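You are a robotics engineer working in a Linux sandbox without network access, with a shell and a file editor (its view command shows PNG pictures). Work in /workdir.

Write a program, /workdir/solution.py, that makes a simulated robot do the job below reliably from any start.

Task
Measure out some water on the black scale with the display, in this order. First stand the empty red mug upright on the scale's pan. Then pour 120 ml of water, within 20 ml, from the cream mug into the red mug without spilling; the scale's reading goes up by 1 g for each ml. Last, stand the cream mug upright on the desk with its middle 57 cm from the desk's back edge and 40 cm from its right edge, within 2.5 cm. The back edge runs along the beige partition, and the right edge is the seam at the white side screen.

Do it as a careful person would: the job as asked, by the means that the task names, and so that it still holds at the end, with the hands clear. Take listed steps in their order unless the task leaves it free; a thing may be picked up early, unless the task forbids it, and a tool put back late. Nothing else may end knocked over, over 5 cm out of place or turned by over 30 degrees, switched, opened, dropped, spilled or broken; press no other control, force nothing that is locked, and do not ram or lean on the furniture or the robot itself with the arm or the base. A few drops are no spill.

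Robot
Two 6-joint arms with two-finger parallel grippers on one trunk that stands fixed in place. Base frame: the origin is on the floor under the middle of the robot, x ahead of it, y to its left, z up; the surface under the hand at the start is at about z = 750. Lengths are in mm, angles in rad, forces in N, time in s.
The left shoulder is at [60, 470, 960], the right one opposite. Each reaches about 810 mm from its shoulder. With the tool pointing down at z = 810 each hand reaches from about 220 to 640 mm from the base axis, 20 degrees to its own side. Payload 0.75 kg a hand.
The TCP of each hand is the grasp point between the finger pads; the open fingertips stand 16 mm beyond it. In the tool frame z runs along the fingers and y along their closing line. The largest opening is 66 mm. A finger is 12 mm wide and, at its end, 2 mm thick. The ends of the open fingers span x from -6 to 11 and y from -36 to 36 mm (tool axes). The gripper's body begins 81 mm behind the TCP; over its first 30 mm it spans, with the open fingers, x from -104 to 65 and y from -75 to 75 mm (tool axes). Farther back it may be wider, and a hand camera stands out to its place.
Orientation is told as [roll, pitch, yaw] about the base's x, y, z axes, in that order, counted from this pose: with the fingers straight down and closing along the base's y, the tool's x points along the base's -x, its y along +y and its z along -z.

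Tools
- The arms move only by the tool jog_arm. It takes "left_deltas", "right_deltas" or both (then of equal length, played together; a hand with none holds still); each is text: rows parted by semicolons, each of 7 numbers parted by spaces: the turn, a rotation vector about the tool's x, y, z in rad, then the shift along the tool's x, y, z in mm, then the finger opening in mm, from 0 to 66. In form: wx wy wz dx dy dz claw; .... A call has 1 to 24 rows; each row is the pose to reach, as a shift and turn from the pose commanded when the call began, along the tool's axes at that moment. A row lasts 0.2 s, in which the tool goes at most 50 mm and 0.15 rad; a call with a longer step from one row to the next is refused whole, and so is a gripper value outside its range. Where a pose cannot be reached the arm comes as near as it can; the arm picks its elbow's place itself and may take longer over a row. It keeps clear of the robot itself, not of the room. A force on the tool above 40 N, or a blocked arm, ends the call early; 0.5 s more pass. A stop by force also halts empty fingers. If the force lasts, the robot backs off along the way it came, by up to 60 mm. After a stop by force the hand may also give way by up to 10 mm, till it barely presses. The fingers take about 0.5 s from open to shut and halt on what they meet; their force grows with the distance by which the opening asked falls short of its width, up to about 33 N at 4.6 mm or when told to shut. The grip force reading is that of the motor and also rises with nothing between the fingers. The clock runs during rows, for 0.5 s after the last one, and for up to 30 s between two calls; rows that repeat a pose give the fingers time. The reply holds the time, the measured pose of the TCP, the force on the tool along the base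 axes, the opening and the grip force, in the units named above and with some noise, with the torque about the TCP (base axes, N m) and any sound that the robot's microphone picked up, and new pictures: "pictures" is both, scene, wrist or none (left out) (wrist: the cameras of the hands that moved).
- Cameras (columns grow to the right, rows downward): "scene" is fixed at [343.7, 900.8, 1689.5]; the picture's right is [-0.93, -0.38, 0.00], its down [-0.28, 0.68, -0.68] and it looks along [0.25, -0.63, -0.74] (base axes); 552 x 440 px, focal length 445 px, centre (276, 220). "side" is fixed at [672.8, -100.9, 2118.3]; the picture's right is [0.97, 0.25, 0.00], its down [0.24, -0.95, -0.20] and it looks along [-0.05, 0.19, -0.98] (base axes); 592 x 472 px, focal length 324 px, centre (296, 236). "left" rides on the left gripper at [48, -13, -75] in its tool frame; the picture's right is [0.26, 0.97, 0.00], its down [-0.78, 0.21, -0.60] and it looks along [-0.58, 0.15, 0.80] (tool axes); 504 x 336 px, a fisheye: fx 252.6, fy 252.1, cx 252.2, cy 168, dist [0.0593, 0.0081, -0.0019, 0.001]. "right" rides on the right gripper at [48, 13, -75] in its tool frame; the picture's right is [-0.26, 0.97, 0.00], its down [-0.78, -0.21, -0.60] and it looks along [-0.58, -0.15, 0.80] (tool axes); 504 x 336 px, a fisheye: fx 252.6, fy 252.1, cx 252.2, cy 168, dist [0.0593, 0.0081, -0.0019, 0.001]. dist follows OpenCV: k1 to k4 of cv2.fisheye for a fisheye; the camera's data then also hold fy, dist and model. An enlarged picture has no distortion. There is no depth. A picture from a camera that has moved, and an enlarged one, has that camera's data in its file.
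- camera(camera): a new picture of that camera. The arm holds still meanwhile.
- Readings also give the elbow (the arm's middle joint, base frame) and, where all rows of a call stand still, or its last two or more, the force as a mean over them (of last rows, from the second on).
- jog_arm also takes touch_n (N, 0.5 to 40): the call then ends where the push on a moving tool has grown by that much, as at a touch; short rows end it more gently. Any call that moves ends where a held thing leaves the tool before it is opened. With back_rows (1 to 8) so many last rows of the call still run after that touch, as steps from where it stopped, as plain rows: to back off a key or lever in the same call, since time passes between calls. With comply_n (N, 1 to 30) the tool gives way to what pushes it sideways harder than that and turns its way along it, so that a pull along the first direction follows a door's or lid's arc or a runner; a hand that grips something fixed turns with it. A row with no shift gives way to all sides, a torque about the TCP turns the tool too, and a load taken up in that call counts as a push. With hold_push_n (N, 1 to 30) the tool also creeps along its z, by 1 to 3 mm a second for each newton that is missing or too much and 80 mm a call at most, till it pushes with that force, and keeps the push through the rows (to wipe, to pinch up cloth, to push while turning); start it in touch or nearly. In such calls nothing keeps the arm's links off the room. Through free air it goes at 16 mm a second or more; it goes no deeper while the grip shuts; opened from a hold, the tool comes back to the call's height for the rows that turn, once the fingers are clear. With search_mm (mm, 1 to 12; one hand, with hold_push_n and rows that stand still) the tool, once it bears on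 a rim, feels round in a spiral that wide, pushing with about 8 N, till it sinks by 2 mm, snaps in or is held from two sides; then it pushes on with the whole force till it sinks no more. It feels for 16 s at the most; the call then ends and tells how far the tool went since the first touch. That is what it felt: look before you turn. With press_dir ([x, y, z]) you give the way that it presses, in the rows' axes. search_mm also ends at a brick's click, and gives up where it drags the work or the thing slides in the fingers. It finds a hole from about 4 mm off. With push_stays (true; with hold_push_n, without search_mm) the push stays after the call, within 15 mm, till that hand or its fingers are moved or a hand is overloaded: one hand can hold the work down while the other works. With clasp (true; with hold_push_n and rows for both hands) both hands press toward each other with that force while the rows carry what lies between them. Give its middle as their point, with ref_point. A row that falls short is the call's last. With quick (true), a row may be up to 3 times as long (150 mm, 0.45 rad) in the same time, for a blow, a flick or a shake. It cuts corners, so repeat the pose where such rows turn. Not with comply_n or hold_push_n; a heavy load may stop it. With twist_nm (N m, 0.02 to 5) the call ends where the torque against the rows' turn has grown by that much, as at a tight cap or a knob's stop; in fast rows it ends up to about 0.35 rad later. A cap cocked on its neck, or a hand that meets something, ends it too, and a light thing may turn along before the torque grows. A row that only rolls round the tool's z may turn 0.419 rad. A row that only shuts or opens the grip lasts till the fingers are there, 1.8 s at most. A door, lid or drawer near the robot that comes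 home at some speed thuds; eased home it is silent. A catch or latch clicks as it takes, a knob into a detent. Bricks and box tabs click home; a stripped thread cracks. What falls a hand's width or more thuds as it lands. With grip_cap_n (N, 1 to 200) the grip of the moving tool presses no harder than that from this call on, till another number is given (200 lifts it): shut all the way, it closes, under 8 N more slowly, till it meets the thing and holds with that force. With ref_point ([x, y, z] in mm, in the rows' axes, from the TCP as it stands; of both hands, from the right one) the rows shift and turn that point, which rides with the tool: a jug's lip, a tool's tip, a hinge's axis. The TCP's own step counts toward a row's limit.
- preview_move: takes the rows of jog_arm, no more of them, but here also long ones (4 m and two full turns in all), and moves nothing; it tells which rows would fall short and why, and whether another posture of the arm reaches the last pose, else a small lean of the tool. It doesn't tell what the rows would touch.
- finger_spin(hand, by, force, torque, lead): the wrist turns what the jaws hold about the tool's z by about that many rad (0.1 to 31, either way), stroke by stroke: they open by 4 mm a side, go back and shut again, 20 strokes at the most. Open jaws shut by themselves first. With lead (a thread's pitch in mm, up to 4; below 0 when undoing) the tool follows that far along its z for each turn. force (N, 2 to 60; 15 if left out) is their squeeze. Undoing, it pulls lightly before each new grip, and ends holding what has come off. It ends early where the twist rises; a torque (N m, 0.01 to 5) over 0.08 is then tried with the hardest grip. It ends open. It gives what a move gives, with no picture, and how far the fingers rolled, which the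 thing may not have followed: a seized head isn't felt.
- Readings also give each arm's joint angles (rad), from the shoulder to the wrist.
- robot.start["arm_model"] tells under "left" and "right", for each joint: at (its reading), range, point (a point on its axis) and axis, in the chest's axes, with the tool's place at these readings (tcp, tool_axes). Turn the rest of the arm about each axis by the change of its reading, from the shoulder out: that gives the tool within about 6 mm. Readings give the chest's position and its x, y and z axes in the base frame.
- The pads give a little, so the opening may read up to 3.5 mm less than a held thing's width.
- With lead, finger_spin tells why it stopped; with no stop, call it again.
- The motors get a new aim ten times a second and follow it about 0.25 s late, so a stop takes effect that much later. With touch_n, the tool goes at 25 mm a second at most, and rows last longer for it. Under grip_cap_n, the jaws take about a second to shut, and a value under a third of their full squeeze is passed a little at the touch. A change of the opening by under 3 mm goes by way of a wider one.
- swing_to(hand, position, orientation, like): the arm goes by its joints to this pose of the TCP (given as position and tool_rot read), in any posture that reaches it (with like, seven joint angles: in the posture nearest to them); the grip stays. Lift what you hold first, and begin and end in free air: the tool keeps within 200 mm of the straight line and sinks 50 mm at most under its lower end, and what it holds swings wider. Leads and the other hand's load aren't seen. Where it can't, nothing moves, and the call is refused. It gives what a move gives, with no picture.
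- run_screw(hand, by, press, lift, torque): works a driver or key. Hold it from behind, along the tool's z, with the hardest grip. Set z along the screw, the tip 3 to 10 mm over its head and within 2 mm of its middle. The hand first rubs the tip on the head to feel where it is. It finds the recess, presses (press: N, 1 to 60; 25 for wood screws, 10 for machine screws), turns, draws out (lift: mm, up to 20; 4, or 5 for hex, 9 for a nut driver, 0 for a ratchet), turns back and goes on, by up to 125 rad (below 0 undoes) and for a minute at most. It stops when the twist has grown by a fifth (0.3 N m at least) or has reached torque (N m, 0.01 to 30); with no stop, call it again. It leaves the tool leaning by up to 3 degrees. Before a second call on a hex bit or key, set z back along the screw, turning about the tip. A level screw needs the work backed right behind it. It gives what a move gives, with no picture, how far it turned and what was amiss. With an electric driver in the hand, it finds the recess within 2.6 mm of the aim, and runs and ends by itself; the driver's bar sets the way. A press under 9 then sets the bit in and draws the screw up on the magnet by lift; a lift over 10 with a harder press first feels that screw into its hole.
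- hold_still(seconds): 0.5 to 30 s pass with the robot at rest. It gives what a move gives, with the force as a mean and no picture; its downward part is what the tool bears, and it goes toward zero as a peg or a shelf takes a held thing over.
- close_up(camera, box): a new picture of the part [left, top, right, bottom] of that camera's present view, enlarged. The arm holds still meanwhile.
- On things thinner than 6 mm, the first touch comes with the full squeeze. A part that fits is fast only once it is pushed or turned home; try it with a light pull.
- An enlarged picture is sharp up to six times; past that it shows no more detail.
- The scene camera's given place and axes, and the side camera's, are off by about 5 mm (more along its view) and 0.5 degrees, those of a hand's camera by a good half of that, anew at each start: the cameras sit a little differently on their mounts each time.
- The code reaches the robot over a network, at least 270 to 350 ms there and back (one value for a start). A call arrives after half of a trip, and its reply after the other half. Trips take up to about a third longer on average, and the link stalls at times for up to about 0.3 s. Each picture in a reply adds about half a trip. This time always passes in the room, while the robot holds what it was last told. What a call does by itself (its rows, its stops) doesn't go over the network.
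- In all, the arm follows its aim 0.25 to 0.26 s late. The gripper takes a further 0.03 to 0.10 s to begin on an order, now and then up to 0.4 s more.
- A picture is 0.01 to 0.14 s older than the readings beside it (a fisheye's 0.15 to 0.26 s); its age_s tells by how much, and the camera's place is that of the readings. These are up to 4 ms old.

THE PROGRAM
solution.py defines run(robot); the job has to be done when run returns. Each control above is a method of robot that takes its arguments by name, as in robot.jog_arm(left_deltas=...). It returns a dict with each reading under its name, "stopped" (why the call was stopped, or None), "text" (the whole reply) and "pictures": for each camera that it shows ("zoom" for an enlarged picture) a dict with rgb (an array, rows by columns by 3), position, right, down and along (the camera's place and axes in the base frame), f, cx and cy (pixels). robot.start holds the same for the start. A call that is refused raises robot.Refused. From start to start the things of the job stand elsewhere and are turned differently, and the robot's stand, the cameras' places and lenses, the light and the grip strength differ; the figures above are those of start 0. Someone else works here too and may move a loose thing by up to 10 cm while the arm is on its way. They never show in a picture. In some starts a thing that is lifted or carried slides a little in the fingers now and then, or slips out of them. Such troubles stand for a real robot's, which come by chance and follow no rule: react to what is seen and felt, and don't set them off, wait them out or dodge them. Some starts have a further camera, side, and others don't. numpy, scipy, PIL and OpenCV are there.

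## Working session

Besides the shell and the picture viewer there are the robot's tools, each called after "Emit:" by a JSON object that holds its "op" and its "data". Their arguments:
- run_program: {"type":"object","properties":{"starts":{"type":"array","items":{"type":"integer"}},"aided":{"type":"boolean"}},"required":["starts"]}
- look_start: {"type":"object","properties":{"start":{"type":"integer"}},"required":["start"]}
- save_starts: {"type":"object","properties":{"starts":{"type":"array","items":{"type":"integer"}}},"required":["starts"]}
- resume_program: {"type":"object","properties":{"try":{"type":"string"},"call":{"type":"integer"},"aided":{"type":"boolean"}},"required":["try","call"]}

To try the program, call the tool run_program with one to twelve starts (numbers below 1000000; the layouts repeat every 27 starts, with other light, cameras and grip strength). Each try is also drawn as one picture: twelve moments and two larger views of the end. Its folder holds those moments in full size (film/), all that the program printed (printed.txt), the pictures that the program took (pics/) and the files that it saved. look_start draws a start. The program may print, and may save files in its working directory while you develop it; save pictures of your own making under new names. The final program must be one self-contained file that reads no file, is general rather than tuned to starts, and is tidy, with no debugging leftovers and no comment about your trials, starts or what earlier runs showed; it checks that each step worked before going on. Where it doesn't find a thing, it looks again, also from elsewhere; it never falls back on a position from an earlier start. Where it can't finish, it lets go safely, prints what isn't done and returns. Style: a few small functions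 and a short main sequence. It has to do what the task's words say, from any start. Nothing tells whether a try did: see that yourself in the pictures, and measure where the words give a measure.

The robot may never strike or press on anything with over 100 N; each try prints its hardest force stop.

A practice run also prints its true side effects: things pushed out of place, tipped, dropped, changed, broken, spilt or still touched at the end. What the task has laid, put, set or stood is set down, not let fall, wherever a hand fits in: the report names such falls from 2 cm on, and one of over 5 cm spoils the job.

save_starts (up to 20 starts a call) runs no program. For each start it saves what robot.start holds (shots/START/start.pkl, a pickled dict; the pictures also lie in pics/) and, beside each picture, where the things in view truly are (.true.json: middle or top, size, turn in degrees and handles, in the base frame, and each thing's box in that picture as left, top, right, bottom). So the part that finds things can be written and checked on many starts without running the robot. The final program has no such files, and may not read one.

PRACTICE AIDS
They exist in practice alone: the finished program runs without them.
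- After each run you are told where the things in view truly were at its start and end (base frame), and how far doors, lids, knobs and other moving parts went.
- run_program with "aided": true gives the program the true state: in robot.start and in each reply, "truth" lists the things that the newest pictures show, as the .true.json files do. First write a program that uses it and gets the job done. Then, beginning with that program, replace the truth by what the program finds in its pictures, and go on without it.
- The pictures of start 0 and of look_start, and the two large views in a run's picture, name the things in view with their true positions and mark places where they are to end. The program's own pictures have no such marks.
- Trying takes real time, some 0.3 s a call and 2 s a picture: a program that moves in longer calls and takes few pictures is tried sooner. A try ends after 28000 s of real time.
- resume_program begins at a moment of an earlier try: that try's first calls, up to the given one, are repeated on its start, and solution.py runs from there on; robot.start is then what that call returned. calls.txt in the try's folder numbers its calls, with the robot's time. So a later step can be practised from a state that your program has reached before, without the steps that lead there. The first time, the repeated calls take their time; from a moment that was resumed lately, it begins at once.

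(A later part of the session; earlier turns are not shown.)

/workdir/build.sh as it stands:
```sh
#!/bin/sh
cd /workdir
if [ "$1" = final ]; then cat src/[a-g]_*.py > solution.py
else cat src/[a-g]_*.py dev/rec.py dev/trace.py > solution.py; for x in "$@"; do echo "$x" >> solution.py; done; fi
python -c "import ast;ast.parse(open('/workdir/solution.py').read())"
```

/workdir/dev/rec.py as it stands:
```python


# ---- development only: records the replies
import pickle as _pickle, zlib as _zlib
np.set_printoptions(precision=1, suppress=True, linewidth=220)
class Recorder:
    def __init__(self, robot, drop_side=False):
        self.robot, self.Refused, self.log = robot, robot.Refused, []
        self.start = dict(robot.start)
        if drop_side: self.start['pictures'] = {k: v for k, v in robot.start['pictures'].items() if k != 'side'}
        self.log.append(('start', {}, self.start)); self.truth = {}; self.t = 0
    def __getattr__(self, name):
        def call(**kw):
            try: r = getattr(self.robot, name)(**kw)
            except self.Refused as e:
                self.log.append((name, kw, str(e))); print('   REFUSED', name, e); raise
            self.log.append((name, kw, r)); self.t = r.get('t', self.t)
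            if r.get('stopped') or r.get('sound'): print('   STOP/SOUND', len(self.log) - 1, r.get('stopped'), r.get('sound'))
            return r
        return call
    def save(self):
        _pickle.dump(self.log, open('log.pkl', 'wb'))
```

```bash
cd /workdir; cat src/b_vision.py
```

```text
# ---------------------------------------------------------------- fitting models to pictures

LIGHT, YELLOW, RED = range(3)
STEP, RIDGE = 1, 2


class Body:
    """A pose that pictures may correct; spread tells how far off it may be (three shifts, three turns)."""

    def __init__(self, p, R, spread):
        self.place(p, R, spread)

    def place(self, p, R, spread):
        self.p, self.R = np.array(p, float), np.array(R)
        self.guess, self.spread = (self.p, self.R), np.array(spread, float)

    def drift(self):
        return np.r_[self.p - self.guess[0], turn_of(self.R @ self.guess[1].T)]

    def at(self, local):
        return self.p + np.asarray(local) @ self.R.T


class View:
    """A picture as light, yellowness and redness. Its mount is the camera's true place and its turn from its data."""

    def __init__(self, picture, white, mount):
        self.picture, self.mount = picture, mount
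        r, g, b = cv2.split(picture['rgb'].astype(np.float32) / np.float32(white))
        self.channels = [cv2.GaussianBlur(c, (0, 0), 0.7) for c in ((r + g + b) / 3, g - b, r - g)]

    def project(self, points):
        pic = self.picture
        q = (points - self.mount.p) @ self.mount.R @ np.array([pic['right'], pic['down'], pic['along']]).T
        if pic.get('model') == 'fisheye':
            off = np.hypot(q[..., 0], q[..., 1]) + 1e-9
            angle = np.minimum(np.arctan2(off, q[..., 2]), 1.5)
            scale = angle * np.polyval([*pic['dist'][::-1], 1], angle ** 2) / off
        else:
            scale = 1 / np.maximum(q[..., 2], 1e-3)
        return q[..., :2] * scale[..., None] * [pic['f'], pic.get('fy', pic['f'])] + [pic['cx'], pic['cy']]

    def sample(self, image, pixels):
        """Values of an image at these pixels; nan outside it."""
        flat = np.clip(pixels, -9, 9999).reshape(-1, pixels.shape[-2], 2).astype(np.float32)
        parts = [cv2.remap(image, flat[i:i + 30000], None, cv2.INTER_LINEAR, borderValue=np.nan)
                 for i in range(0, len(flat), 30000)]
        return np.concatenate(parts).reshape(pixels.shape[:-1])

    def read(self, channel, points):
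        return self.sample(self.channels[channel], self.project(points))


def white_of(picture):
    """The colour of the plain bright surfaces in a whole picture."""
    pixels = picture['rgb'].reshape(-1, 3)[::7].astype(float)
    return np.median(pixels[pixels.min(1) >= np.percentile(pixels.min(1), 70)], axis=0)


def find_edge(view, points, tangents, inner, channel, kind, least, reach):
    """Looks across a model curve for its step or ridge; gives the curve's normals, the hits and which are good."""
    pixels = view.project(points)
    along = unit(view.project(points + tangents) - pixels)
    normals = along[:, ::-1] * [1, -1]
    normals *= np.sign(np.sum(normals * (pixels - view.project(inner)), -1, keepdims=True))
    per_mm = view.picture['f'] / norm(points - view.mount.p).mean()
    reach = max(reach * per_mm, 2.5)
    width = max(1.0, reach / 12, (0.4 if kind == STEP else 1.0) * per_mm)
    count = int(2 * reach / width) + 8
    offsets = np.arange(-count, count + 1) * width / 2
    profile = view.sample(view.channels[abs(channel)], pixels[:, None] + offsets[:, None] * normals[:, None])
    response = -gaussian_filter1d(profile, 2, order=kind, truncate=3) * (5 if kind == STEP else 12) * np.sign(least)
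    response = np.nan_to_num(response)
    favoured = np.minimum(response, 6 * abs(least)) + 0.1 * response
    best = np.argmax((favoured * np.exp(-(offsets / reach) ** 2))[:, 7:-7], axis=1) + 7
    rows = np.arange(len(points))
    for _ in range(3):
        best = np.clip(best + np.sign(response[rows, best + 1] - response[rows, best - 1]).astype(int)
                       * (np.maximum(response[rows, best + 1], response[rows, best - 1]) > response[rows, best]),
                       1, 2 * count - 1)
    before, peak, after = (response[rows, best + k] for k in (-1, 0, 1))
    shift = offsets[best] + np.clip((before - after) / (before + after - 2 * peak - 1e-9), -1, 1) * width / 4
    good = (peak > abs(least)) & (before > 0) & (after > 0)
    return normals, pixels + shift[:, None] * normals, good, per_mm


def spreads(bodies):
    return np.diag(np.concatenate([body.spread for body in bodies]) ** 2)


def adjust(pairs, bodies, covariance=None):
    """Moves the bodies, things or camera mounts, till the outline of each pair's thing lies on its view's edges.

    Gives the share of each outline that found its edge, and the bodies' covariance after the fit.
    """
    slot = {body: slice(6 * i, 6 * i + 6) for i, body in enumerate(bodies)}
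    stiffness = np.linalg.inv(spreads(bodies) if covariance is None else covariance)
    for reach in (14, 10, 7, 5, 3.5, 2.5, 2.5):
        rows, misses, noises, owners = [], [], [], []
        totals = np.zeros(len(pairs))
        for i, (thing, view) in enumerate(pairs):
            for points, tangents, inner, *look in thing.curves(view.mount.p):
                normals, hits, good, per_mm = find_edge(view, points, tangents, inner, *look, reach)
                totals[i] += len(points)
                points, normals, hits = points[good], normals[good], hits[good]
                pixels = view.project(points)
                slope = np.stack([np.sum((view.project(points + e) - pixels) * normals, -1) for e in (X, Y, Z)], -1)
                row = np.zeros((len(points), len(stiffness)))
                for body, sign in ((thing, 1), (view.mount, -1)):
                    if body in slot:
                        row[:, slot[body]] = sign * np.c_[slope, np.cross(points - body.p, slope)]
                rows.append(row / per_mm)
                misses.append(np.sum((hits - pixels) * normals, -1) / per_mm)
                noises.append(np.full(len(points), 0.6 + 0.5 / per_mm))
                owners.append(np.full(len(points), i))
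        rows, misses, noises, owners = map(np.concatenate, (rows, misses, noises, owners))
        pull = stiffness @ np.concatenate([body.drift() for body in bodies])
        change = np.zeros(len(stiffness))
        for slack in (1.0, 0.6, 0.4, 0.25, 0.25):
            rest = misses - rows @ change
            weights = 1 / (1 + (rest / (slack * reach + noises / 2)) ** 2) ** 2 / (2.5 * noises) ** 2
            information = (rows.T * weights) @ rows + stiffness
            change = np.linalg.solve(information, (rows.T * weights) @ misses - pull)
        for body in bodies:
            body.p, body.R = body.p + change[slot[body]][:3], turn(change[slot[body]][3:]) @ body.R
    close = np.abs(misses - rows @ change) < noises
    return np.bincount(owners[close], minlength=len(pairs)) / totals, np.linalg.inv(information)


def fitted(thing, p, R, view):
    """A copy of a thing, fitted to one picture from this pose on, with the share of its outline that was found."""
    trial = copy.copy(thing)
    trial.place(p, R, thing.spread)
    trial.share = adjust([(trial, view)], [trial])[0][0]
    return trial


def aim(view, things, widest):
    """Turns a camera, whose data may be far off, to where the things' outlines show the most contrast, and fits it."""
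    turns = turn(grid(*[np.linspace(-widest, widest, 15)] * 3).reshape(-1, 3))
    eye, scores = view.mount.p, 0
    for thing in things:
        for points, tangents, inner, channel, kind, least in thing.curves(eye):
            if kind == STEP:
                rays = unit(points - eye)[::2]
                across = unit(np.cross(points - eye, tangents))[::2]
                across *= 0.115 * widest * np.sign(np.sum(across * (points - inner)[::2], -1, keepdims=True))
                inside, outside = (view.read(channel, eye + 300 * (rays + k * across) @ turns) for k in (-1, 1))
                scores = scores + np.nan_to_num(np.clip((inside - outside) / (2 * least), -1, 1)).sum(1)
    scores = scores - 6 * norm(turn_of(turns)) / widest
    view.mount.R = turns[np.argmax(scores)] @ view.mount.R
    adjust([(thing, view) for thing in things], [view.mount], np.diag(np.repeat([10, widest / 2], 3)) ** 2)


def peaks(scores, places, count, apart):
    """Indices of the best scores, no two of them at nearby places."""
    scores, found = scores.copy(), []
    for _ in range(count):
        found.append(int(np.argmax(scores)))
        scores[norm(places - places[found[-1]]) < apart] = -np.inf
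    return found


# ---------------------------------------------------------------- the things

STANDING = [80, 80, 0.3, 0.002, 0.002, 0.002]
LYING = [80, 80, 0.3, 0.002, 0.002, 0.5]
HELD = [8, 8, 8, 0.12, 0.12, 0.12]
LOOSE = [2, 2, 2, 0.01, 0.01, 0.01]
EXACT = [0.3, 0.3, 0.3, 0.0003, 0.0003, 0.0003]


class Mug(Body):
    """Its place is the middle of its foot; its z runs up its axis and its x towards the handle."""

    def __init__(self, name, mass):
        super().__init__(Z * DESK_Z, np.eye(3), STANDING)
        self.name, self.is_red, self.mass, self.holder, self.hold = name, 'red' in name, mass, None, None

    def note_hold(self, arm):
        """Notes the pose of the tool that holds it, in its own axes."""
        p, R = arm.pose()
        self.holder, self.hold = arm, ((p - self.p) @ self.R, self.R.T @ R)

    def stand(self, foot, R):
        self.holder = None
        self.place(foot, righted(R), STANDING)

    def ride(self):
        p, R = self.holder.pose()
        self.place(p - R @ self.hold[1].T @ self.hold[0], R @ self.hold[1].T, HELD)

    def tint(self, view):
        """How much each pixel looks like this mug's glaze, from 0 to 1."""
        light, yellow, red = view.channels
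        if self.is_red:
            return np.clip((red - 0.08) / 0.15, 0, 1) * (yellow < 0.3 * red + 0.05)
        return np.clip((yellow - 0.04) / 0.08, 0, 1) * (red < 0.6 * yellow + 0.03) * (light > 0.45)

    def curves(self, eye):
        local = (eye - self.p) @ self.R
        facing, half = azimuth(local), np.arccos(min(MUG_R / norm(local[:2]), 0.99))
        near = facing + np.linspace(-half, half, 22)[1:-1]
        far = facing + np.linspace(half, 2 * np.pi - half, 26)[1:-1]
        glaze = (RED, STEP, 0.08) if self.is_red else (YELLOW, STEP, 0.04)
        middle, top = self.at(Z * MUG_H / 2), self.at(Z * MUG_H)

        def arc(angles, radius, height):
            return self.at(radius * heading(angles) + height * Z), heading(angles + np.pi / 2) @ self.R.T

        sides = MUG_R * heading(facing + np.array([[half], [-half]])) + np.linspace(10, MUG_H - 6, 12)[:, None] * Z
        found = [(self.at(sides.reshape(-1, 3)), self.R[:, 2], middle, *glaze),
                 (*arc(near if local[2] > 0 else far, MUG_R - 1, 1.0), middle, *glaze)]
        if self.holder and norm(local) < 200 and local[2] < MUG_H + 35:
            found[1] = (*arc(near, WALL_R - 0.7, MUG_H), middle, LIGHT, STEP, 0.08)
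        if local[2] < MUG_H + 0.02 * norm(local):
            return found + [(*arc(near, MUG_R - 0.5, MUG_H - 0.5), middle, *glaze)]
        if self.is_red:
            return found + [(*arc(near, WALL_R, MUG_H), top, RED, STEP, -0.08),
                            (*arc(far, WALL_R - 0.8, MUG_H - 0.5), top, LIGHT, RIDGE, 0.04)]
        return found + [(*arc(np.r_[near, far], WALL_R, MUG_H - 0.5), top, LIGHT, RIDGE, 0.03),
                        (*arc(far[::2], MUG_R - 0.5, MUG_H - 0.5), middle, *glaze)]

    def slips(self):
        """The mug's pose, and the ones that it would have if it had swung or slid in the fingers."""
        pinch, axis = self.at(self.hold[0]), self.R @ self.hold[1][:, 1]
        return [(pinch + R @ (self.p - slide * self.R[:, 2] - pinch), R @ self.R)
                for R in turn(np.outer([0, -11, 11], axis) * DEG) for slide in (0, 11, 24)]

    def candidates(self, view, feet):
        """The few of these places at which an upright mug best explains the picture's colours."""
        towards = view.mount.p - feet
        facing = azimuth(towards)[:, None]
        half = np.arccos(np.minimum(MUG_R / norm(towards[:, :2]), 0.99))[:, None]
        spots = [(a, 0) for a in (-0.7, -0.35, 0, 0.35, 0.7)] + [(a, h) for a in (-1, 1) for h in (0.2, 0.5, 0.8)]
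        spots += [(a, 1) for a in ((-0.6, -0.3, 0, 0.3, 0.6) if self.is_red else (-1.7, -1.35, 1.35, 1.7, 2))]
        angles, heights = np.array(spots).T
        outwards = heading(facing + half * angles)
        rim = feet[:, None] + MUG_R * outwards + heights[:, None] * MUG_H * Z
        across = outwards + np.outer((heights == 1) * 1.0 - (heights == 0), Z)
        if self.is_red:
            across[:, heights == 1] -= 2 * outwards[:, heights == 1]
        tint = self.tint(view).astype(np.float32)
        inside, outside = (view.sample(tint, view.project(rim + k * across)) for k in (-5, 5))
        scores = np.nan_to_num(inside - outside).mean(1)
        return [(foot, self.R) for foot in feet[peaks(scores, feet, 3, 30)]]

    def find_handle(self, views):
        """Turns the mug about its axis to where the pictures show its handle; a hidden one stays where it was."""
        angles = np.arange(72) * 5 * DEG
        bow = np.array([(50, 84), (58, 83), (66, 77), (71, 66), (70, 54), (64, 41), (55, 30), (48, 24)])
        points = self.at(heading(angles)[:, None] * bow[:, :1] + bow[:, 1:] * Z)
        body = self.at((heading(angles)[:, None] * (MUG_R + 2) + np.outer([0, MUG_H], Z)).reshape(-1, 3))
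        scores = 0.15 * np.exp(-(wrap(angles) / 0.3) ** 2)
        for view in views:
            telling = np.ones(view.channels[0].shape, np.uint8)
            hull = cv2.convexHull(np.clip(view.project(body), -5000, 5000).round().astype(np.int32))
            cv2.fillConvexPoly(telling, hull, 0)
            tint = self.tint(view)
            evidence = np.where(tint > 0, 1.5 * tint - 0.5, -0.5 * (view.channels[LIGHT] > 0.5)) * telling
            scores += np.nan_to_num(view.sample(evidence.astype(np.float32), view.project(points))).mean(1)
        self.place(self.p, self.R @ spin(Z, angles[np.argmax(gaussian_filter1d(scores, 1, mode='wrap'))]), self.spread)


def rectangle(half, margin, count):
    """Points on a rectangle's sides, short of its corners, with their tangents and outward directions."""
    spread = np.linspace(-1, 1, count)[:, None]
    sides = [(sign * half[i] * out + spread * (half[1 - i] - margin) * along, along, sign * out)
             for i, (out, along) in enumerate(((X, Y), (Y, X))) for sign in (-1, 1)]
    return [np.concatenate([np.broadcast_to(side[k], (count, 3)) for side in sides]) for k in range(3)]


GLYPHS = """
....+++.... ....+++.... ...++++.... ...++++.... ......+++.. ..+++++++.. ....+++.... .+++++++++. ...++++.... ...++++....
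..+#####+.. ...+###+... ..+#####+.. .++#####+.. .....+###+. .########+. ..++####+.. +#########. .++#####+.. ..+#####+..
.+###+###+. .+#####+... .+#######+. .+#######+. ....+####+. .###++++++. ..#######+. +#########. .+##++###+. .+###+###+.
.+##...##+. .+#++##+... .##+...###. +##+..+##+. ....+####.. .##+....... .+##+..##+. ......+##+. +##+...###. +##+..+##+.
.##+...+##. .++.+##+... .+++...+##. .++....##+. ...+#++##.. .##+....... .##+....... ......+##.. +##+...###. +##+...+##.
+##+...+##. ....+##+... .......###. ......+##+. ..+##++##.. .##+++++... +##+.++.... .....+##+.. .##+..+##+. +##+...+##+
+##+...+##+ ....+##+... ......+##+. ....++##+.. ..+#+.+##.. .########.. +##++###+.. .....+#+... .+###+##+.. +##+...+##+
+##+...+##+ ....+##+... .....+##+.. ...+###+... .+#+..+##.. +###++###+. +####+###+. ....+##+... ..+#####+.. .###+++###+
+##+...+##+ ....+##+... ...++##+... ....++###+. +##+..+##.. .+++...###. +##+...+##. ....+#+.... .+##+.+##+. .+########+
.##+...+##. ....+##+... ..+###+.... .......###. +##++++##++ .......+##+ +##+...+##+ ...+##+.... +##+...+##. ...+++++##+
.##+...+##. ....+##+... ..###+..... .++....+##. +########## .......+##+ .##+...+##+ ...+##..... +##+...+##+ .......+##.
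.+##...##+. ....+##+... .+##+...... +##+...+##. ++++++###++ +##+...+##. .+##...+##. ...##+..... +##+...+##+ .+#+..+##+.
.+###+###+. .++++##+++. +####+++++. .###+++##+. ......+##.. .###+++##+. .+##+++##+. ...##+..... .###+++##+. .+##++###+.
..+#####+.. .#########+ +#########+ .+######+.. ......+##.. .+######+.. ..+#####+.. ..+##+..... .+######+.. ..######+..
....+++.... .+++++++++. .+++++++++. ...+++++... .......++.. ...+++++... ....++++... ...+++..... ...+++++... ...++++....
""".split()


def glyph(digit, blur):
    """How a digit of the display looks, at two pixels a millimetre."""
    light = np.float32([[-'.+#'.index(spot) for spot in line] for line in GLYPHS[digit::10]])
    return cv2.GaussianBlur(cv2.resize(np.pad(light, 2), None, fx=2, fy=2), (0, 0), blur)[4:-4, 4:-4]


class Scale(Body):
    """Its place is the middle of its top; its x runs from the display towards the pan."""
    name = 'scale'

    def __init__(self):
        super().__init__(Z * SCALE_Z, np.eye(3), LYING)

    def curves(self, eye):
        points, tangents, outwards = rectangle(SCALE_HALF, 22, 16)
        points = points - 3.0 * Z * (np.sum((eye - self.at(points)) @ self.R * outwards, -1) > 0)[:, None]
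        pane, pane_tangents, _ = rectangle(DISPLAY_HALF, 3, 8)
        return [(self.at(points), tangents @ self.R.T, self.p, LIGHT, STEP, -0.12),
                (self.at(pane + DISPLAY_AT), pane_tangents @ self.R.T, self.at(DISPLAY_AT), LIGHT, STEP, 0.15)]

    def candidates(self, view, places):
        """The few places and turns at which a dark slab with a pale green display best explains the picture."""
        light, _, red = view.channels
        green = (np.clip(-red / 0.08, 0, 1) * np.clip((light - 0.5) / 0.2, 0, 1)).astype(np.float32)
        around = 10 * heading(np.arange(6) * 60 * DEG)
        scores = np.nan_to_num(view.sample(green, view.project(places[:, None] + around))).mean(1)
        displays = places[peaks(scores, places, 40, 12)]
        turns = turn(np.arange(72)[:, None] * 5 * DEG * Z)
        rim, _, outwards = rectangle(SCALE_HALF, 22, 5)
        pane, _, pane_outwards = rectangle(DISPLAY_HALF, 5, 3)
        pale = np.r_[rim + 8 * outwards - DISPLAY_AT, pane - 4 * pane_outwards]
        dark = np.r_[rim - 6 * outwards - DISPLAY_AT, pane + 5 * pane_outwards]
        pale, dark = (view.read(LIGHT, displays[:, None, None] + spots @ turns.transpose(0, 2, 1))
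                      for spots in (pale, dark))
        scores = np.nan_to_num(np.clip(pale - dark, -0.4, 0.4)).mean(-1)
        best = peaks(scores.max(1), displays, 3, 30)
        return [(displays[i] - turns[scores[i].argmax()] @ DISPLAY_AT, turns[scores[i].argmax()]) for i in best]

    def display(self, view):
        """The three digits that a picture shows, and how well the worst of them matches."""
        spots = grid(np.arange(13.5, -9, -0.5), np.arange(29, -12, -0.5), [0])[:, :, 0]
        face = np.nan_to_num(view.read(LIGHT, self.at(DISPLAY_AT + spots)))
        scores = np.array([[[cv2.matchTemplate(face[:, left:left + 36], glyph(digit, blur), cv2.TM_CCOEFF_NORMED)
                             for digit in range(10)] for left in (0, 22, 44)] for blur in (0.5, 1.5, 2.5)])
        scores = maximum_filter(scores, (1, 1, 1, 3, 3)).transpose(0, 3, 4, 1, 2).reshape(-1, 3, 10)
        best = scores[np.argmax(scores.max(2).sum(1))]
        return int(best.argmax(1) @ [100, 10, 1]), best.max(1).min()

    def covers(self, points):
        return np.all(np.abs((points - self.p) @ self.R)[..., :2] < SCALE_HALF, axis=-1)

    def way_off(self, p):
        """The least shift that takes a mug at this place clear of the scale."""
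        local = ((p - self.p) @ self.R)[:2]
        depths = SCALE_HALF + MUG_R + 12 - np.abs(local)
        axis = np.argmin(depths)
        return np.copysign(max(depths[axis], 0), local[axis]) * self.R[:, axis]

    def ground(self, p):
        """The height of what a mug at this place would come down on."""
        return SCALE_Z if norm(self.way_off(p)) > 8 else DESK_Z


class Desk(Body):
    """Its place is its back right corner; its x runs towards the back and its y to the left."""
    name = 'desk'

    def __init__(self):
        super().__init__(Z * DESK_Z, np.eye(3), EXACT)

    def curves(self, eye):
        back = [np.outer(np.linspace(y, y + 180, 10), Y) for y in range(100, 900, 200)]
        seam = np.outer(np.linspace(-SCREEN_LENGTH - 15, -SCREEN_LENGTH - 215, 30), X)
        return [(self.at(seam), self.R[:, 0], self.at(seam + 20 * Y), LIGHT, RIDGE, -0.02)] + [
            (self.at(part), self.R[:, 1], self.at(part - 20 * X), YELLOW, STEP, -0.06) for part in back]

    @staticmethod
    def colours(view, points):
        """How beige, and how plainly pale, a picture is at these points."""
        beige = np.clip(np.minimum(view.read(RED, points) / 0.06, view.read(YELLOW, points) / 0.1), 0, 1)
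        return np.nan_to_num(beige), (beige < 0.4) & (view.read(LIGHT, points) > 0.45)

    def find_back(self, views, scale):
        """Puts the back edge where grey turns to beige along a line; gives how clearly it does."""
        turns = turn((azimuth(scale.R[:, 0]) + np.arange(-40, 41) * DEG)[:, None] * Z)
        spots = grid(np.arange(150, 900, 4), np.arange(-450, 451, 30), [DESK_Z - SCALE_Z])[:, :, 0]
        points = scale.p + np.einsum('aij,bcj->abci', turns, spots)
        scores = 0
        for view in views:
            beige, pale = self.colours(view, points)
            scores = scores + (beige[:, 6:] * beige[:, 4:-2] * pale[:, :-6] * pale[:, 1:-5]).sum(-1)
        angle, step = np.unravel_index(np.argmax(gaussian_filter1d(scores, 1)), scores.shape)
        self.place(points[angle, step + 3, 15], turns[angle], EXACT)
        return scores.max()

    def find_screen(self, views):
        """Slides the corner along the back edge to where the screen cuts off the partition; gives how clearly."""
        offsets = np.arange(-1200, -100, 5)
        points = self.at(grid([0], offsets, np.arange(30, 131, 10))[0])
        scores = 0
        for view in views:
            beige, pale = (uniform_filter1d(part * 1.0, 8, axis=0) for part in self.colours(view, points))
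            from_left, from_right = ((np.roll(beige, -k, 0) * np.roll(pale, k, 0)).mean(1) for k in (4, -4))
            scores = scores + np.where((view.mount.p - self.p) @ self.R[:, 1] > offsets, from_left, from_right)
        best = np.argmax(scores[8:-8]) + 8
        self.place(self.at(offsets[best] * Y), self.R, EXACT)
        return scores[best]

    def find_seam(self, views):
        """Slides the corner onto the thin dark line before the screen; gives how far that stands out."""
        offsets = np.arange(-90, 90, 1.0)
        points = self.at(grid(np.arange(-SCREEN_LENGTH - 215, -SCREEN_LENGTH - 15, 5), offsets, [0])[:, :, 0])
        offsets, scores = offsets[6:-6], 0
        for view in views:
            light = view.read(LIGHT, points)
            sides = np.minimum(light[:, :-12], light[:, 12:])
            dark = np.clip(np.nan_to_num(sides - light[:, 6:-6]) * (sides > 0.5) / 0.05, 0, 1)
            scores = scores + gaussian_filter1d(dark.sum(0), 2)
        best = np.argmax(scores)
        self.place(self.at(offsets[best] * Y), self.R, EXACT)
        return scores[best] / (2 + scores[np.abs(offsets - offsets[best]) > 20].max())
```

```bash
cd /workdir; cat src/d_sight.py src/e_plan.py
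```

```text
# ---------------------------------------------------------------- looking

FIXED_ERROR, HAND_ERROR = [6, 6, 8, 0.009, 0.009, 0.009], [3, 3, 3, 0.005, 0.005, 0.005]
JOINT_ERROR, PLAY = [0.04, 0.02, 0.04, 0.08, 0.04, 0.07], np.array([0.003, 0.004, 0.004, 0.012, 0.008, 0.008])
ERRORS = {'scene': FIXED_ERROR, 'side': FIXED_ERROR, 'desk': [20, 20, 0.1, 1e-4, 1e-4, 0.03],
          'left': HAND_ERROR, 'left joints': JOINT_ERROR, 'left play': PLAY,
          'right': HAND_ERROR, 'right joints': JOINT_ERROR, 'right play': PLAY}
PART = {name: slice(6 * i, 6 * i + 6) for i, name in enumerate(ERRORS)}
POSTURE_ERROR = [1.0, 1.0, 1.0, 0.003, 0.003, 0.003]


class Sight:
    """Finds the things; learns from each look how far the cameras, the arms' joints and the desk are off."""

    def __init__(self, robot, arms):
        self.robot, self.arms = robot, {arm.side: arm for arm in arms}
        self.fixed = [camera for camera in ('scene', 'side') if camera in robot.start['pictures']]
        self.errors, self.covariance = np.zeros(6 * len(ERRORS)), np.diag(np.ravel(list(ERRORS.values())) ** 2)
        for arm in arms:
            arm.offsets, arm.play = (self.errors[PART[arm.side + part]] for part in (' joints', ' play'))
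        self.things = [Scale(), Mug('red mug', EMPTY_MASS), Mug('cream mug', FULL_MASS)]
        self.scale, self.red, self.cream = self.things
        self.desk, self.known, self.seen, self.white, self.whole = Desk(), [], {}, {}, dict(robot.start['pictures'])

    def unlearn(self, name, spread):
        """Makes one kind of error independent of the others, and this uncertain."""
        part = PART[name]
        self.covariance[part] = self.covariance[:, part] = 0
        self.covariance[part, part] = np.diag(np.square(spread))

    def linked(self, body, pose_at, spread):
        """Gives a body the pose that the errors imply, and notes how it depends on them."""
        body.place(*pose_at(self.errors), spread)
        moved = [pose_at(self.errors + step) for step in 1e-4 * np.eye(len(self.errors))]
        body.links = np.array([np.r_[p - body.p, turn_of(R @ body.R.T)] for p, R in moved]).T / 1e-4
        return body

    def view(self, camera, picture, joints=None):
        """A view of a picture just taken, or of an earlier one that was taken at these joint angles."""
        def pose_at(errors):
            shift, twist = errors[PART[camera]].reshape(2, 3)
            if camera in self.fixed:
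                return picture['position'] + shift, turn(twist)
            p0, R0 = forward(camera, joints)
            p, R = forward(camera, joints + errors[PART[camera + ' joints']] + fresh * errors[PART[camera + ' play']])
            return p + R @ (R0.T @ (picture['position'] - p0) + shift), R @ turn(twist) @ R0.T

        fresh = joints is None
        joints = self.arms[camera].joints if camera in self.arms and fresh else joints
        spread = EXACT if camera in self.fixed else np.multiply(POSTURE_ERROR, 1 if fresh else 2)
        mount = self.linked(Body(Z, np.eye(3), EXACT), pose_at, spread)
        view = View(picture, self.white.setdefault(camera, white_of(picture)), mount)
        view.camera, view.joints = camera, joints
        return view

    def take(self, camera, around=None):
        """A new view; with points given, an enlarged one that shows them, if the camera can."""
        if camera in self.arms:
            self.arms[camera].note(self.robot.hold_still(seconds=0.5))
        if around is None:
            self.whole[camera] = self.robot.camera(camera=camera)['pictures'][camera]
            return self.view(camera, self.whole[camera])
        pixels = self.view(camera, self.whole[camera]).project(around)
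        size = np.array(self.whole[camera]['rgb'].shape[1::-1])
        low, high = pixels.min(0).clip(0, size - 40), pixels.max(0).clip(40, size)
        box = [int(value) for value in (*low, *np.maximum(high, low + 40))]
        return self.view(camera, self.robot.close_up(camera=camera, box=box)['pictures']['zoom'])

    def credible(self, thing, trial):
        """Whether a fit counts: the red mug may pass for the cream one, and a half-hidden scale may seem shifted."""
        mistaken = thing is self.cream and self.red in self.known and norm(trial.p - self.red.p) < 1.5 * MUG_R
        doubtful = thing is self.scale and self.held() and norm(trial.p - thing.p) < 30
        return not mistaken and trial.share > (0.6 if doubtful else 0.3)

    def track(self, thing, views):
        """Finds a thing where it was or elsewhere on the desk; gives the views that agree on it."""
        places = grid(np.arange(140, 860, 6), np.arange(-520, 680, 6), [DESK_Z]).reshape(-1, 3)
        if thing is self.scale or self.scale in self.known:
            places[:, 2] += (SCALE_Z - DESK_Z) * (thing is self.scale or self.scale.covers(places))
        finds = []
        for view in views:
            trials = [fitted(thing, thing.p, thing.R, view)] if thing in self.known else []
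            if not any(trial.share > 0.6 for trial in trials):
                trials += [fitted(thing, *pose, view) for pose in thing.candidates(view, places)]
            finds += [(trial, view) for trial in trials if self.credible(thing, trial)]

        def backing(find):
            return {view: trial.share for trial, view in sorted(finds, key=lambda other: other[0].share)
                    if norm(trial.p - find[0].p) < 20}

        def merit(find):
            nearness = 1 + 2 * (norm(find[0].p - find[1].mount.p) < 200)
            return sum(backing(find).values()) + 0.2 * nearness * find[0].share

        best = max(finds, key=merit, default=None)
        if best is None or sum(backing(best).values()) < 0.5:
            return []
        thing.place(best[0].p, best[0].R, thing.spread)
        self.known = list(dict.fromkeys([*self.known, thing]))
        return list(backing(best))

    def follow(self, mug, views):
        """Finds a held mug in all views at once, also if it has slipped; gives the views that agree on it."""
        finds = []
        for pose in mug.slips():
            trial, copies = copy.copy(mug), [copy.copy(view) for view in views]
            trial.place(*pose, HELD)
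            for view in copies:
                view.mount = Body(view.mount.p, view.mount.R, LOOSE if view.camera in self.arms else EXACT)
            shares = adjust([(trial, view) for view in copies], [trial] + [view.mount for view in copies])[0]
            moved = norm(trial.at(60 * Z) - mug.at(60 * Z)) + norm(trial.R[:, 2] - mug.R[:, 2]) / DEG
            finds.append((shares.sum() - moved / 250, trial, shares))
        _, best, shares = max(finds, key=lambda find: find[0])
        if shares.max() > 0.25:
            mug.place(best.p, best.R, HELD)
        return [view for view, share in zip(views, shares) if share > 0.25]

    def held(self):
        return [mug for mug in (self.red, self.cream) if mug.holder]

    def learn(self, pairs):
        """Fits things and cameras together, and takes over what that tells about the errors."""
        bodies = list(dict.fromkeys(body for thing, view in pairs for body in (thing, view.mount)))
        links = np.concatenate([getattr(body, 'links', np.zeros((6, len(self.errors)))) for body in bodies])
        before = links @ self.covariance @ links.T + spreads(bodies)
        shares, after = adjust(pairs, bodies, before)
        gain = self.covariance @ links.T @ np.linalg.inv(before)
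        change = gain @ np.concatenate([body.drift() for body in bodies])
        self.errors += change
        self.covariance += np.diag((0.05 * change) ** 2) - gain @ (before - after) @ gain.T
        return shares

    def align(self, views):
        """Aims views at the known things; if there are none yet, at those in the first view that shows any."""
        for view in views:
            for thing in [] if self.known else self.things:
                self.track(thing, [view])
        for view in views if self.known else []:
            aim(view, self.known, (2.5 if view.camera in self.fixed else 11) * DEG)

    def look(self, *arms, first=False):
        """Finds all things anew with the fixed cameras and these arms' ones; at first, these need aiming."""
        for arm in arms:
            arm.play[:] = 0
            self.unlearn(arm.side + ' play', PLAY * (1 + 5 * arm.load))
        for mug in self.held():
            mug.ride()
        around = None if first else np.concatenate([thing.p + 160 * CUBE for thing in self.things])
        views = [self.take(camera, around) for camera in self.fixed] + [self.take(arm.side) for arm in arms]
        for mug in self.held():
            mug.ride()
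        if first:
            self.align(views)
        for thing in self.things:
            self.seen[thing] = (self.follow if thing in self.held() else self.track)(thing, views)
        pairs = [(thing, view) for thing in self.things for view in self.seen[thing]]
        if any(first or view.camera in self.arms for _, view in pairs):
            self.learn(pairs)
        elif pairs:
            adjust(pairs, [thing for thing in self.things if self.seen[thing]])
        for mug in (self.red, self.cream):
            if mug.holder:
                mug.note_hold(mug.holder)
            elif self.seen[mug]:
                mug.find_handle(self.seen[mug])
        return views

    def renewed(self, views):
        return [self.view(view.camera, view.picture, view.joints) for view in views]

    def fit_desk(self, views):
        """Fits the desk's edges; from here on the fixed cameras and the desk count as known."""
        p, R = self.desk.p, self.desk.R
        self.linked(self.desk, lambda errors: (p + errors[PART['desk']][:3], turn(errors[PART['desk']][3:]) @ R), EXACT)
        self.learn([(self.desk, view) for view in self.renewed(views)])
        for camera in self.fixed:
            self.unlearn(camera, np.zeros(6))

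    def mark(self):
        """Where the cream mug is to end."""
        return self.desk.at([-FROM_BACK, FROM_RIGHT, 0])

    def grams(self, arms):
        """What the scale shows to the first camera that sees it clearly; None if none does."""
        for camera in [arm.side for arm in arms] + self.fixed:
            view = self.take(camera, self.scale.at(DISPLAY_AT + CUBE * [40, 55, 0]))
            value, match = fitted(self.scale, self.scale.p, self.scale.R, view).display(view)
            if match > 0.8:
                return value
        return None


# ---------------------------------------------------------------- planning

RELAY_COST = 9.0
Hold = collections.namedtuple('Hold', 'arm pose settled lean side')
ANGLES = np.arange(36) * 10 * DEG
SUMS = (np.arange(36)[:, None] + np.arange(36)) % 36
BITE, ABOVE, LIFT = 22.0, 60.0, 37.0
HAND_SLICES = ((16, (-6, 6), 21, 2), (-15, (-10, 12), 34, 2), (-48, (-15, 18), 47, 3),
               (-81, (-104, 65), 75, 6), (-140, (-104, 75), 75, 6), (-200, (-60, 60), 60, 4))
HAND = np.concatenate([grid(np.linspace(*span, count), np.linspace(-half, half, count), [z]).reshape(-1, 3)
                       for z, span, half, count in HAND_SLICES])
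SHELL = np.concatenate([MUG_R * heading(ANGLES[::2]) + height * Z for height in (0, 32, 64, MUG_H)]
                       + [[(55, 0, 25), (72, 0, 45), (HANDLE_R, 0, 66), (62, 0, 88)]])


def pinch(lean, side, bite=BITE):
    """The pose of a tool that pinches a mug's rim on the mug's x, which is on the tool's left (side 1) or right."""
    return np.array([WALL_R, -side * (4 + 6 * np.tan(lean)), MUG_H - bite]), tool(-side * np.pi / 2, lean)


def hold_of(arm, lean, side):
    """A way to hold a mug, with the pose that it settles to once lifted, as the wall wedges leaning fingers out."""
    return Hold(arm, pinch(lean, side), pinch(0.82 * lean, side, BITE - 16 * lean ** 2), lean, side)


def back_of(hold):
    """The azimuth of a held mug's back; the lip that it pours over is opposite, and lies towards the wrist."""
    grip = azimuth(hold[0])
    return grip + 0.7 * np.arcsin(hold[1][:, 2] @ heading(grip + np.pi / 2))


def pouring_hold(hold):
    """The pose of the tool that holds a mug, in the mug's axes turned to have x towards its back."""
    return compose((np.zeros(3), spin(Z, -back_of(hold))), hold)


def tilted(red, back, degrees, reach=0, gap=14):
    """The pose of a mug that pours, its x towards this azimuth, with its lip so far beyond the red mug's middle."""
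    tilt = degrees * DEG
    R = spin(Z, back) @ spin(Y, -tilt)
    rise = gap + max(min((MUG_R + reach) / np.tan(tilt), MUG_H * np.cos(tilt)), 0)
    return red - reach * heading(back) + (MUG_H + rise) * Z - R @ [-MUG_R, 0, MUG_H], R


def beside(red, back, arm):
    """The upright pose from which the pouring mug begins to tilt; near enough to the shoulder to be raised there."""
    offset = (2 * MUG_R + 26) * heading(back)
    inwards = (SHOULDER[arm.side] - red - offset) * [1, 1, 0]
    drawn = offset + np.clip(norm(inwards) - 545, 0, 130) * unit(inwards)
    return red + max(norm(drawn), norm(offset)) * unit(drawn) + 70 * Z, spin(Z, back)


def crowding(gap):
    return np.inf if gap < 4 else max(2 - gap / 15, 0) ** 2


def apart_from_handle(angle, least):
    """The cost of a direction that lies this far from a handle's."""
    spare = np.abs(wrap(angle)) - least * DEG
    return np.where(spare < 0, np.inf, np.clip(1 - spare / 0.5, 0, 1))


def relative(costs):
    return costs - costs.min() if costs.min() < np.inf else np.zeros_like(costs)


class Planner:
    """Rates ways to handle a mug. Its tables run over holds and over the angle from the handle round to the grip."""

    def __init__(self, sight):
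        self.sight, self.bare = sight, False
        self.holds = [hold_of(arm, lean, side) for arm in sight.arms.values()
                      for lean in DEG * np.array([0, 15, 30, 38, 45]) for side in (1, -1)]
        self.free_lip = np.array([apart_from_handle(ANGLES + back_of(hold.settled) + np.pi, 60) for hold in self.holds])

    def room(self, points, mug):
        """The least gap between points and the furniture or the standing mugs other than this one."""
        desk = (points - self.sight.desk.p) @ self.sight.desk.R
        gaps = [np.maximum(points[:, 0] - PLATFORM_X, points[:, 2] - PLATFORM_Z),
                np.max([np.abs(desk[:, 1]) - 25, -SCREEN_LENGTH - 10 - desk[:, 0], desk[:, 2] - SCREEN_H], axis=0)]
        for other in (self.sight.red, self.sight.cream):
            if other is not mug and not other.holder:
                x, y, z = ((points - other.p) @ other.R).T
                flat = np.minimum(np.hypot(x, y) - MUG_R, np.hypot(x - x.clip(0, HANDLE_R - 7), y) - 7)
                gaps.append(np.maximum(flat, z - MUG_H))
        return np.min(gaps)

    def cost(self, arm, hold, load, poses, ignored):
        """How awkward and how tight it is to hold a mug in these poses."""
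        tools = [compose(pose, hold) for pose in poses]
        total = np.inf if joint_path(arm.side, tools, 1.6) is None else 0
        for pose, (p, R) in zip(poses, tools):
            total += strain(arm.side, p, R, load, pose[0] + pose[1][:, 2] * MUG_H / 2)
            if total == np.inf:
                return total
            twist = wrap(azimuth(R[:, 1]) - np.pi / 2 - azimuth(p - SHOULDER[arm.side]))
            total += twist ** 4 / 3 + crowding(self.room(p + HAND @ R.T, ignored))
        return total / len(poses)

    def standing(self, mug, arm, hold, foot, lifting):
        """Costs of lifting a mug at this place or of lowering it there, by the azimuth of the hold's x."""
        load, rises = (0.8 * mug.mass, (0, ABOVE)) if lifting else (0.5 * mug.mass, (0, LIFT))
        return np.array([self.cost(arm, hold, load, [(foot + rise * Z, spin(Z, angle)) for rise in rises], mug)
                         for angle in ANGLES])

    def handle_room(self, mug, foot):
        """Costs of a mug's standing at this place, by its handle's azimuth."""
        return np.array([crowding(self.room(foot + SHELL @ spin(Z, handle).T, mug)) for handle in ANGLES])

    def stance(self, mug, foot, wish):
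        """The best axes for a held mug to come down with: upright, or a little askew if the arm reaches only so."""
        for skew in turn(np.outer([0, 5, 10], unit(np.cross(mug.hold[1][:, 2], Z))) * DEG):
            hold = compose((np.zeros(3), skew), mug.hold)
            costs = self.standing(mug, mug.holder, hold, foot, False) + self.handle_room(mug, foot) + wish
            if costs.min() < np.inf:
                return spin(Z, ANGLES[np.argmin(costs)]) @ skew
        raise Mishap(f'the {mug.holder.side} hand cannot set the {mug.name} down at {foot.round()}')

    def pouring(self, arm, hold, red):
        """Costs of pouring into a mug at this place, by the azimuth of the cream mug's back."""
        def poses(back):
            tilts = [tilted(red, back, degrees) for degrees in (34, 50, 67, 85)]
            return [beside(red, back, arm), between(beside(red, back, arm), tilts[0], 0.5), *tilts]

        def detour(back):
            way = np.linspace(self.sight.cream.p, beside(red, back, arm)[0], 12) - red
            return 1 - np.cos(back - azimuth(way[0])) + 3 * (norm(way[1:, :2]).min() < 2 * MUG_R)

        return np.array([self.cost(arm, pouring_hold(hold), POURED_MASS, poses(back), self.sight.red) + detour(back)
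                         for back in ANGLES])

    def stands(self, mug, foot, lifting):
        """The table for a mug that is lifted at this place or lowered there, by its handle's azimuth as well."""
        table = np.array([self.standing(mug, hold.arm, hold.pose if lifting else hold.settled, foot, lifting)
                          + 6 * lifting * hold.lean ** 4 for hold in self.holds])
        behind = np.array([wrap(-hold.side * ANGLES) for hold in self.holds])
        spare = np.where(behind > 0, behind - 0.6 * np.array([[hold.lean] for hold in self.holds]), -behind) - 45 * DEG
        return table[:, SUMS] + np.where(spare < 0, np.inf, np.clip(1 - spare / 0.4, 0, 1))[:, :, None]

    def picking(self, mug):
        return self.stands(mug, mug.p, True)[:, :, round(azimuth(mug.R[:, 0]) / ANGLES[1]) % 36]

    def putting(self, mug, foot, wish=0):
        return (self.stands(mug, foot, False) + self.handle_room(mug, foot) + wish).min(2)

    def serving(self, red):
        """Costs of pouring and of setting the mug aside afterwards, by hold and by the azimuth of the back."""
        aside = self.putting(self.sight.cream, self.sight.mark()).min(1).clip(0, RELAY_COST)
        return np.array([self.pouring(hold.arm, hold.settled, red) for hold in self.holds]) + aside[:, None]

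    def free_spots(self, views):
        """Places that these or earlier views show as plain, bare desk, well away from the scale and the mark."""
        desk, scale = self.sight.desk, self.sight.scale
        spots = desk.at(grid(np.arange(-660, -300, 30), np.arange(100, 800, 30), [0]).reshape(-1, 3))
        discs = spots[:, None] + np.concatenate([radius * heading(ANGLES) for radius in range(8, 57, 8)])
        for view in views:
            light, *tints = (view.read(channel, discs) for channel in (LIGHT, YELLOW, RED))
            self.bare |= (light.min(1) > 0.55) & (np.ptp(light, axis=1) < 0.3) & (np.abs(tints).max((0, 2)) < 0.09)
        return spots[self.bare & ~scale.covers(discs).any(1) & (norm(spots - self.sight.mark()) > 70)]

    def route(self, mug, end):
        """A way for a held mug to this pose, as the mug's poses: round what is in the way, else over it. It is low,
        but leaves the mug room to slide down in the fingers without catching on the scale."""
        def fares(way):
            """How much worse the way gets than its ends: in room, in the elbow's stretch and in the shoulder's load."""
            poses = [between(a, b, share) for a, b in zip([start, *way], way) for share in np.linspace(0, 1, 8)]
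            tools = [compose(pose, mug.hold) for pose in poses]
            path = joint_path(mug.holder.side, tools, 2.0)
            if path is None:
                return -np.inf
            gaps = [self.room(np.r_[p + SHELL @ R.T, q + HAND @ S.T], mug) for (p, R), (q, S) in zip(poses, tools)]
            loads = [moments(mug.holder.side, joints, mug.mass)[1] for joints in path]
            margins = np.c_[gaps, np.array(path)[:, 2], np.negative(loads)].clip(max=[18, 0.95, -SURE_MOMENT])
            return (margins.min(0) - margins[[0, -1]].min(0)) @ [1, 50, 50]

        mug.ride()
        start, across = (mug.p, mug.R), np.cross(Z, unit((end[0] - mug.p) * [1, 1, 0]))
        middle, ways = between(start, end, 0.5), []
        for least, swerve in itertools.product((0, SCALE_Z + MUG_H + 22), (0, 40, -40, 80, -80, 130, -130)):
            stops = [start, *[(middle[0] + swerve * across, middle[1])] * (swerve != 0), end]
            track = np.concatenate([np.linspace(a[0], b[0], 8) for a, b in zip(stops, stops[1:])])
            height = max(least, LIFT + max(self.sight.scale.ground(p) for p in track))
            ways.append([(np.r_[p[:2], height], R) for p, R in stops] + [end])
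        return max(ways, key=lambda way: min(fares(way), -2))

    def hovering(self, mug, hold, grip):
        """A pose above a grip, drawn back so that the hand's camera sees the whole mug."""
        p, R = compose((mug.p + ABOVE * Z, spin(Z, grip)), hold.pose)
        backs = np.outer(np.linspace(30 + ABOVE * np.tan(hold.lean), 0, 4), heading(grip + hold.side * np.pi / 2))
        return p + next((back for back in backs if strain(hold.arm.side, p + back, R) < np.inf), 0), R

    def waiting(self, back):
        """Where the held cream mug is while the other hand comes to watch: low, and as near as the arm bears it."""
        cream, hold = self.sight.cream, pouring_hold(self.sight.cream.hold)
        p, R = beside(self.sight.red.p, back, cream.holder)
        lows = np.linspace(p + self.sight.scale.way_off(p), cream.p, 6) * [1, 1, 0] + (DESK_Z + LIFT) * Z
        return next((low for low in lows if not cream.holder.overloaded(compose((low, R), hold), cream.mass)), p), R

    def outlooks(self, arm, back):
        """Poses from which the free hand sees the display and both mugs, clear of the pouring; the best first."""
        sight, display, red = self.sight, self.sight.scale.at(DISPLAY_AT), self.sight.red.p
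        poses = [beside(red, back, sight.cream.holder), *(tilted(red, back, degrees) for degrees in (40, 60, 85)),
                 self.waiting(back)]
        tools = [compose(pose, pouring_hold(sight.cream.hold)) for pose in poses]
        swept = [np.r_[p + SHELL @ R.T, q + HAND @ S.T] for (p, R), (q, S) in zip(poses, tools)]
        target, found = (display + sight.red.at(Z * MUG_H)) / 2, []
        for height in (950, 1030, 1110):
            for cost, (p, R) in arm.vantages(target, azimuth(target - SHOULDER[arm.side]), 200, height):
                hand = p + HAND @ R.T
                if cdist(hand, np.concatenate(swept)).min() > 90 and self.room(hand, None) > 60:
                    line = np.linspace(display, p + R @ [48, 0, -75], 30)
                    hidden = self.room(line, None) < 25 or cdist(line, swept[1]).min() < 35
                    found.append((cost + 6 * hidden, (p, R)))
        return sorted(found, key=lambda entry: entry[0])
```

```bash
cd /workdir; rm -rf old/src18; cp -r src old/src18; ./build.sh final; wc -l solution.py; tail -15 solution.py; grep -n "DROP_SIDE\|truth\|open(" solution.py
```

```text
1581 solution.py
                 'standing the cream mug on its mark': self.stands(self.cream) and self.off_mark() < MARK_SLACK}
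        for part, done in parts.items():
            print(f'{"Done" if done else "Not done"}: {part}.')


def run(robot):
    job = Job(robot)
    try:
        for step in (job.survey, job.stand_red, job.pour, job.set_aside):
            job.persist(step)
    except (Failure, robot.Refused) as failure:
        print(f'Giving up, since {failure}.')
    with contextlib.suppress(Failure, robot.Refused):
        job.persist(job.recover)
    job.report()
```

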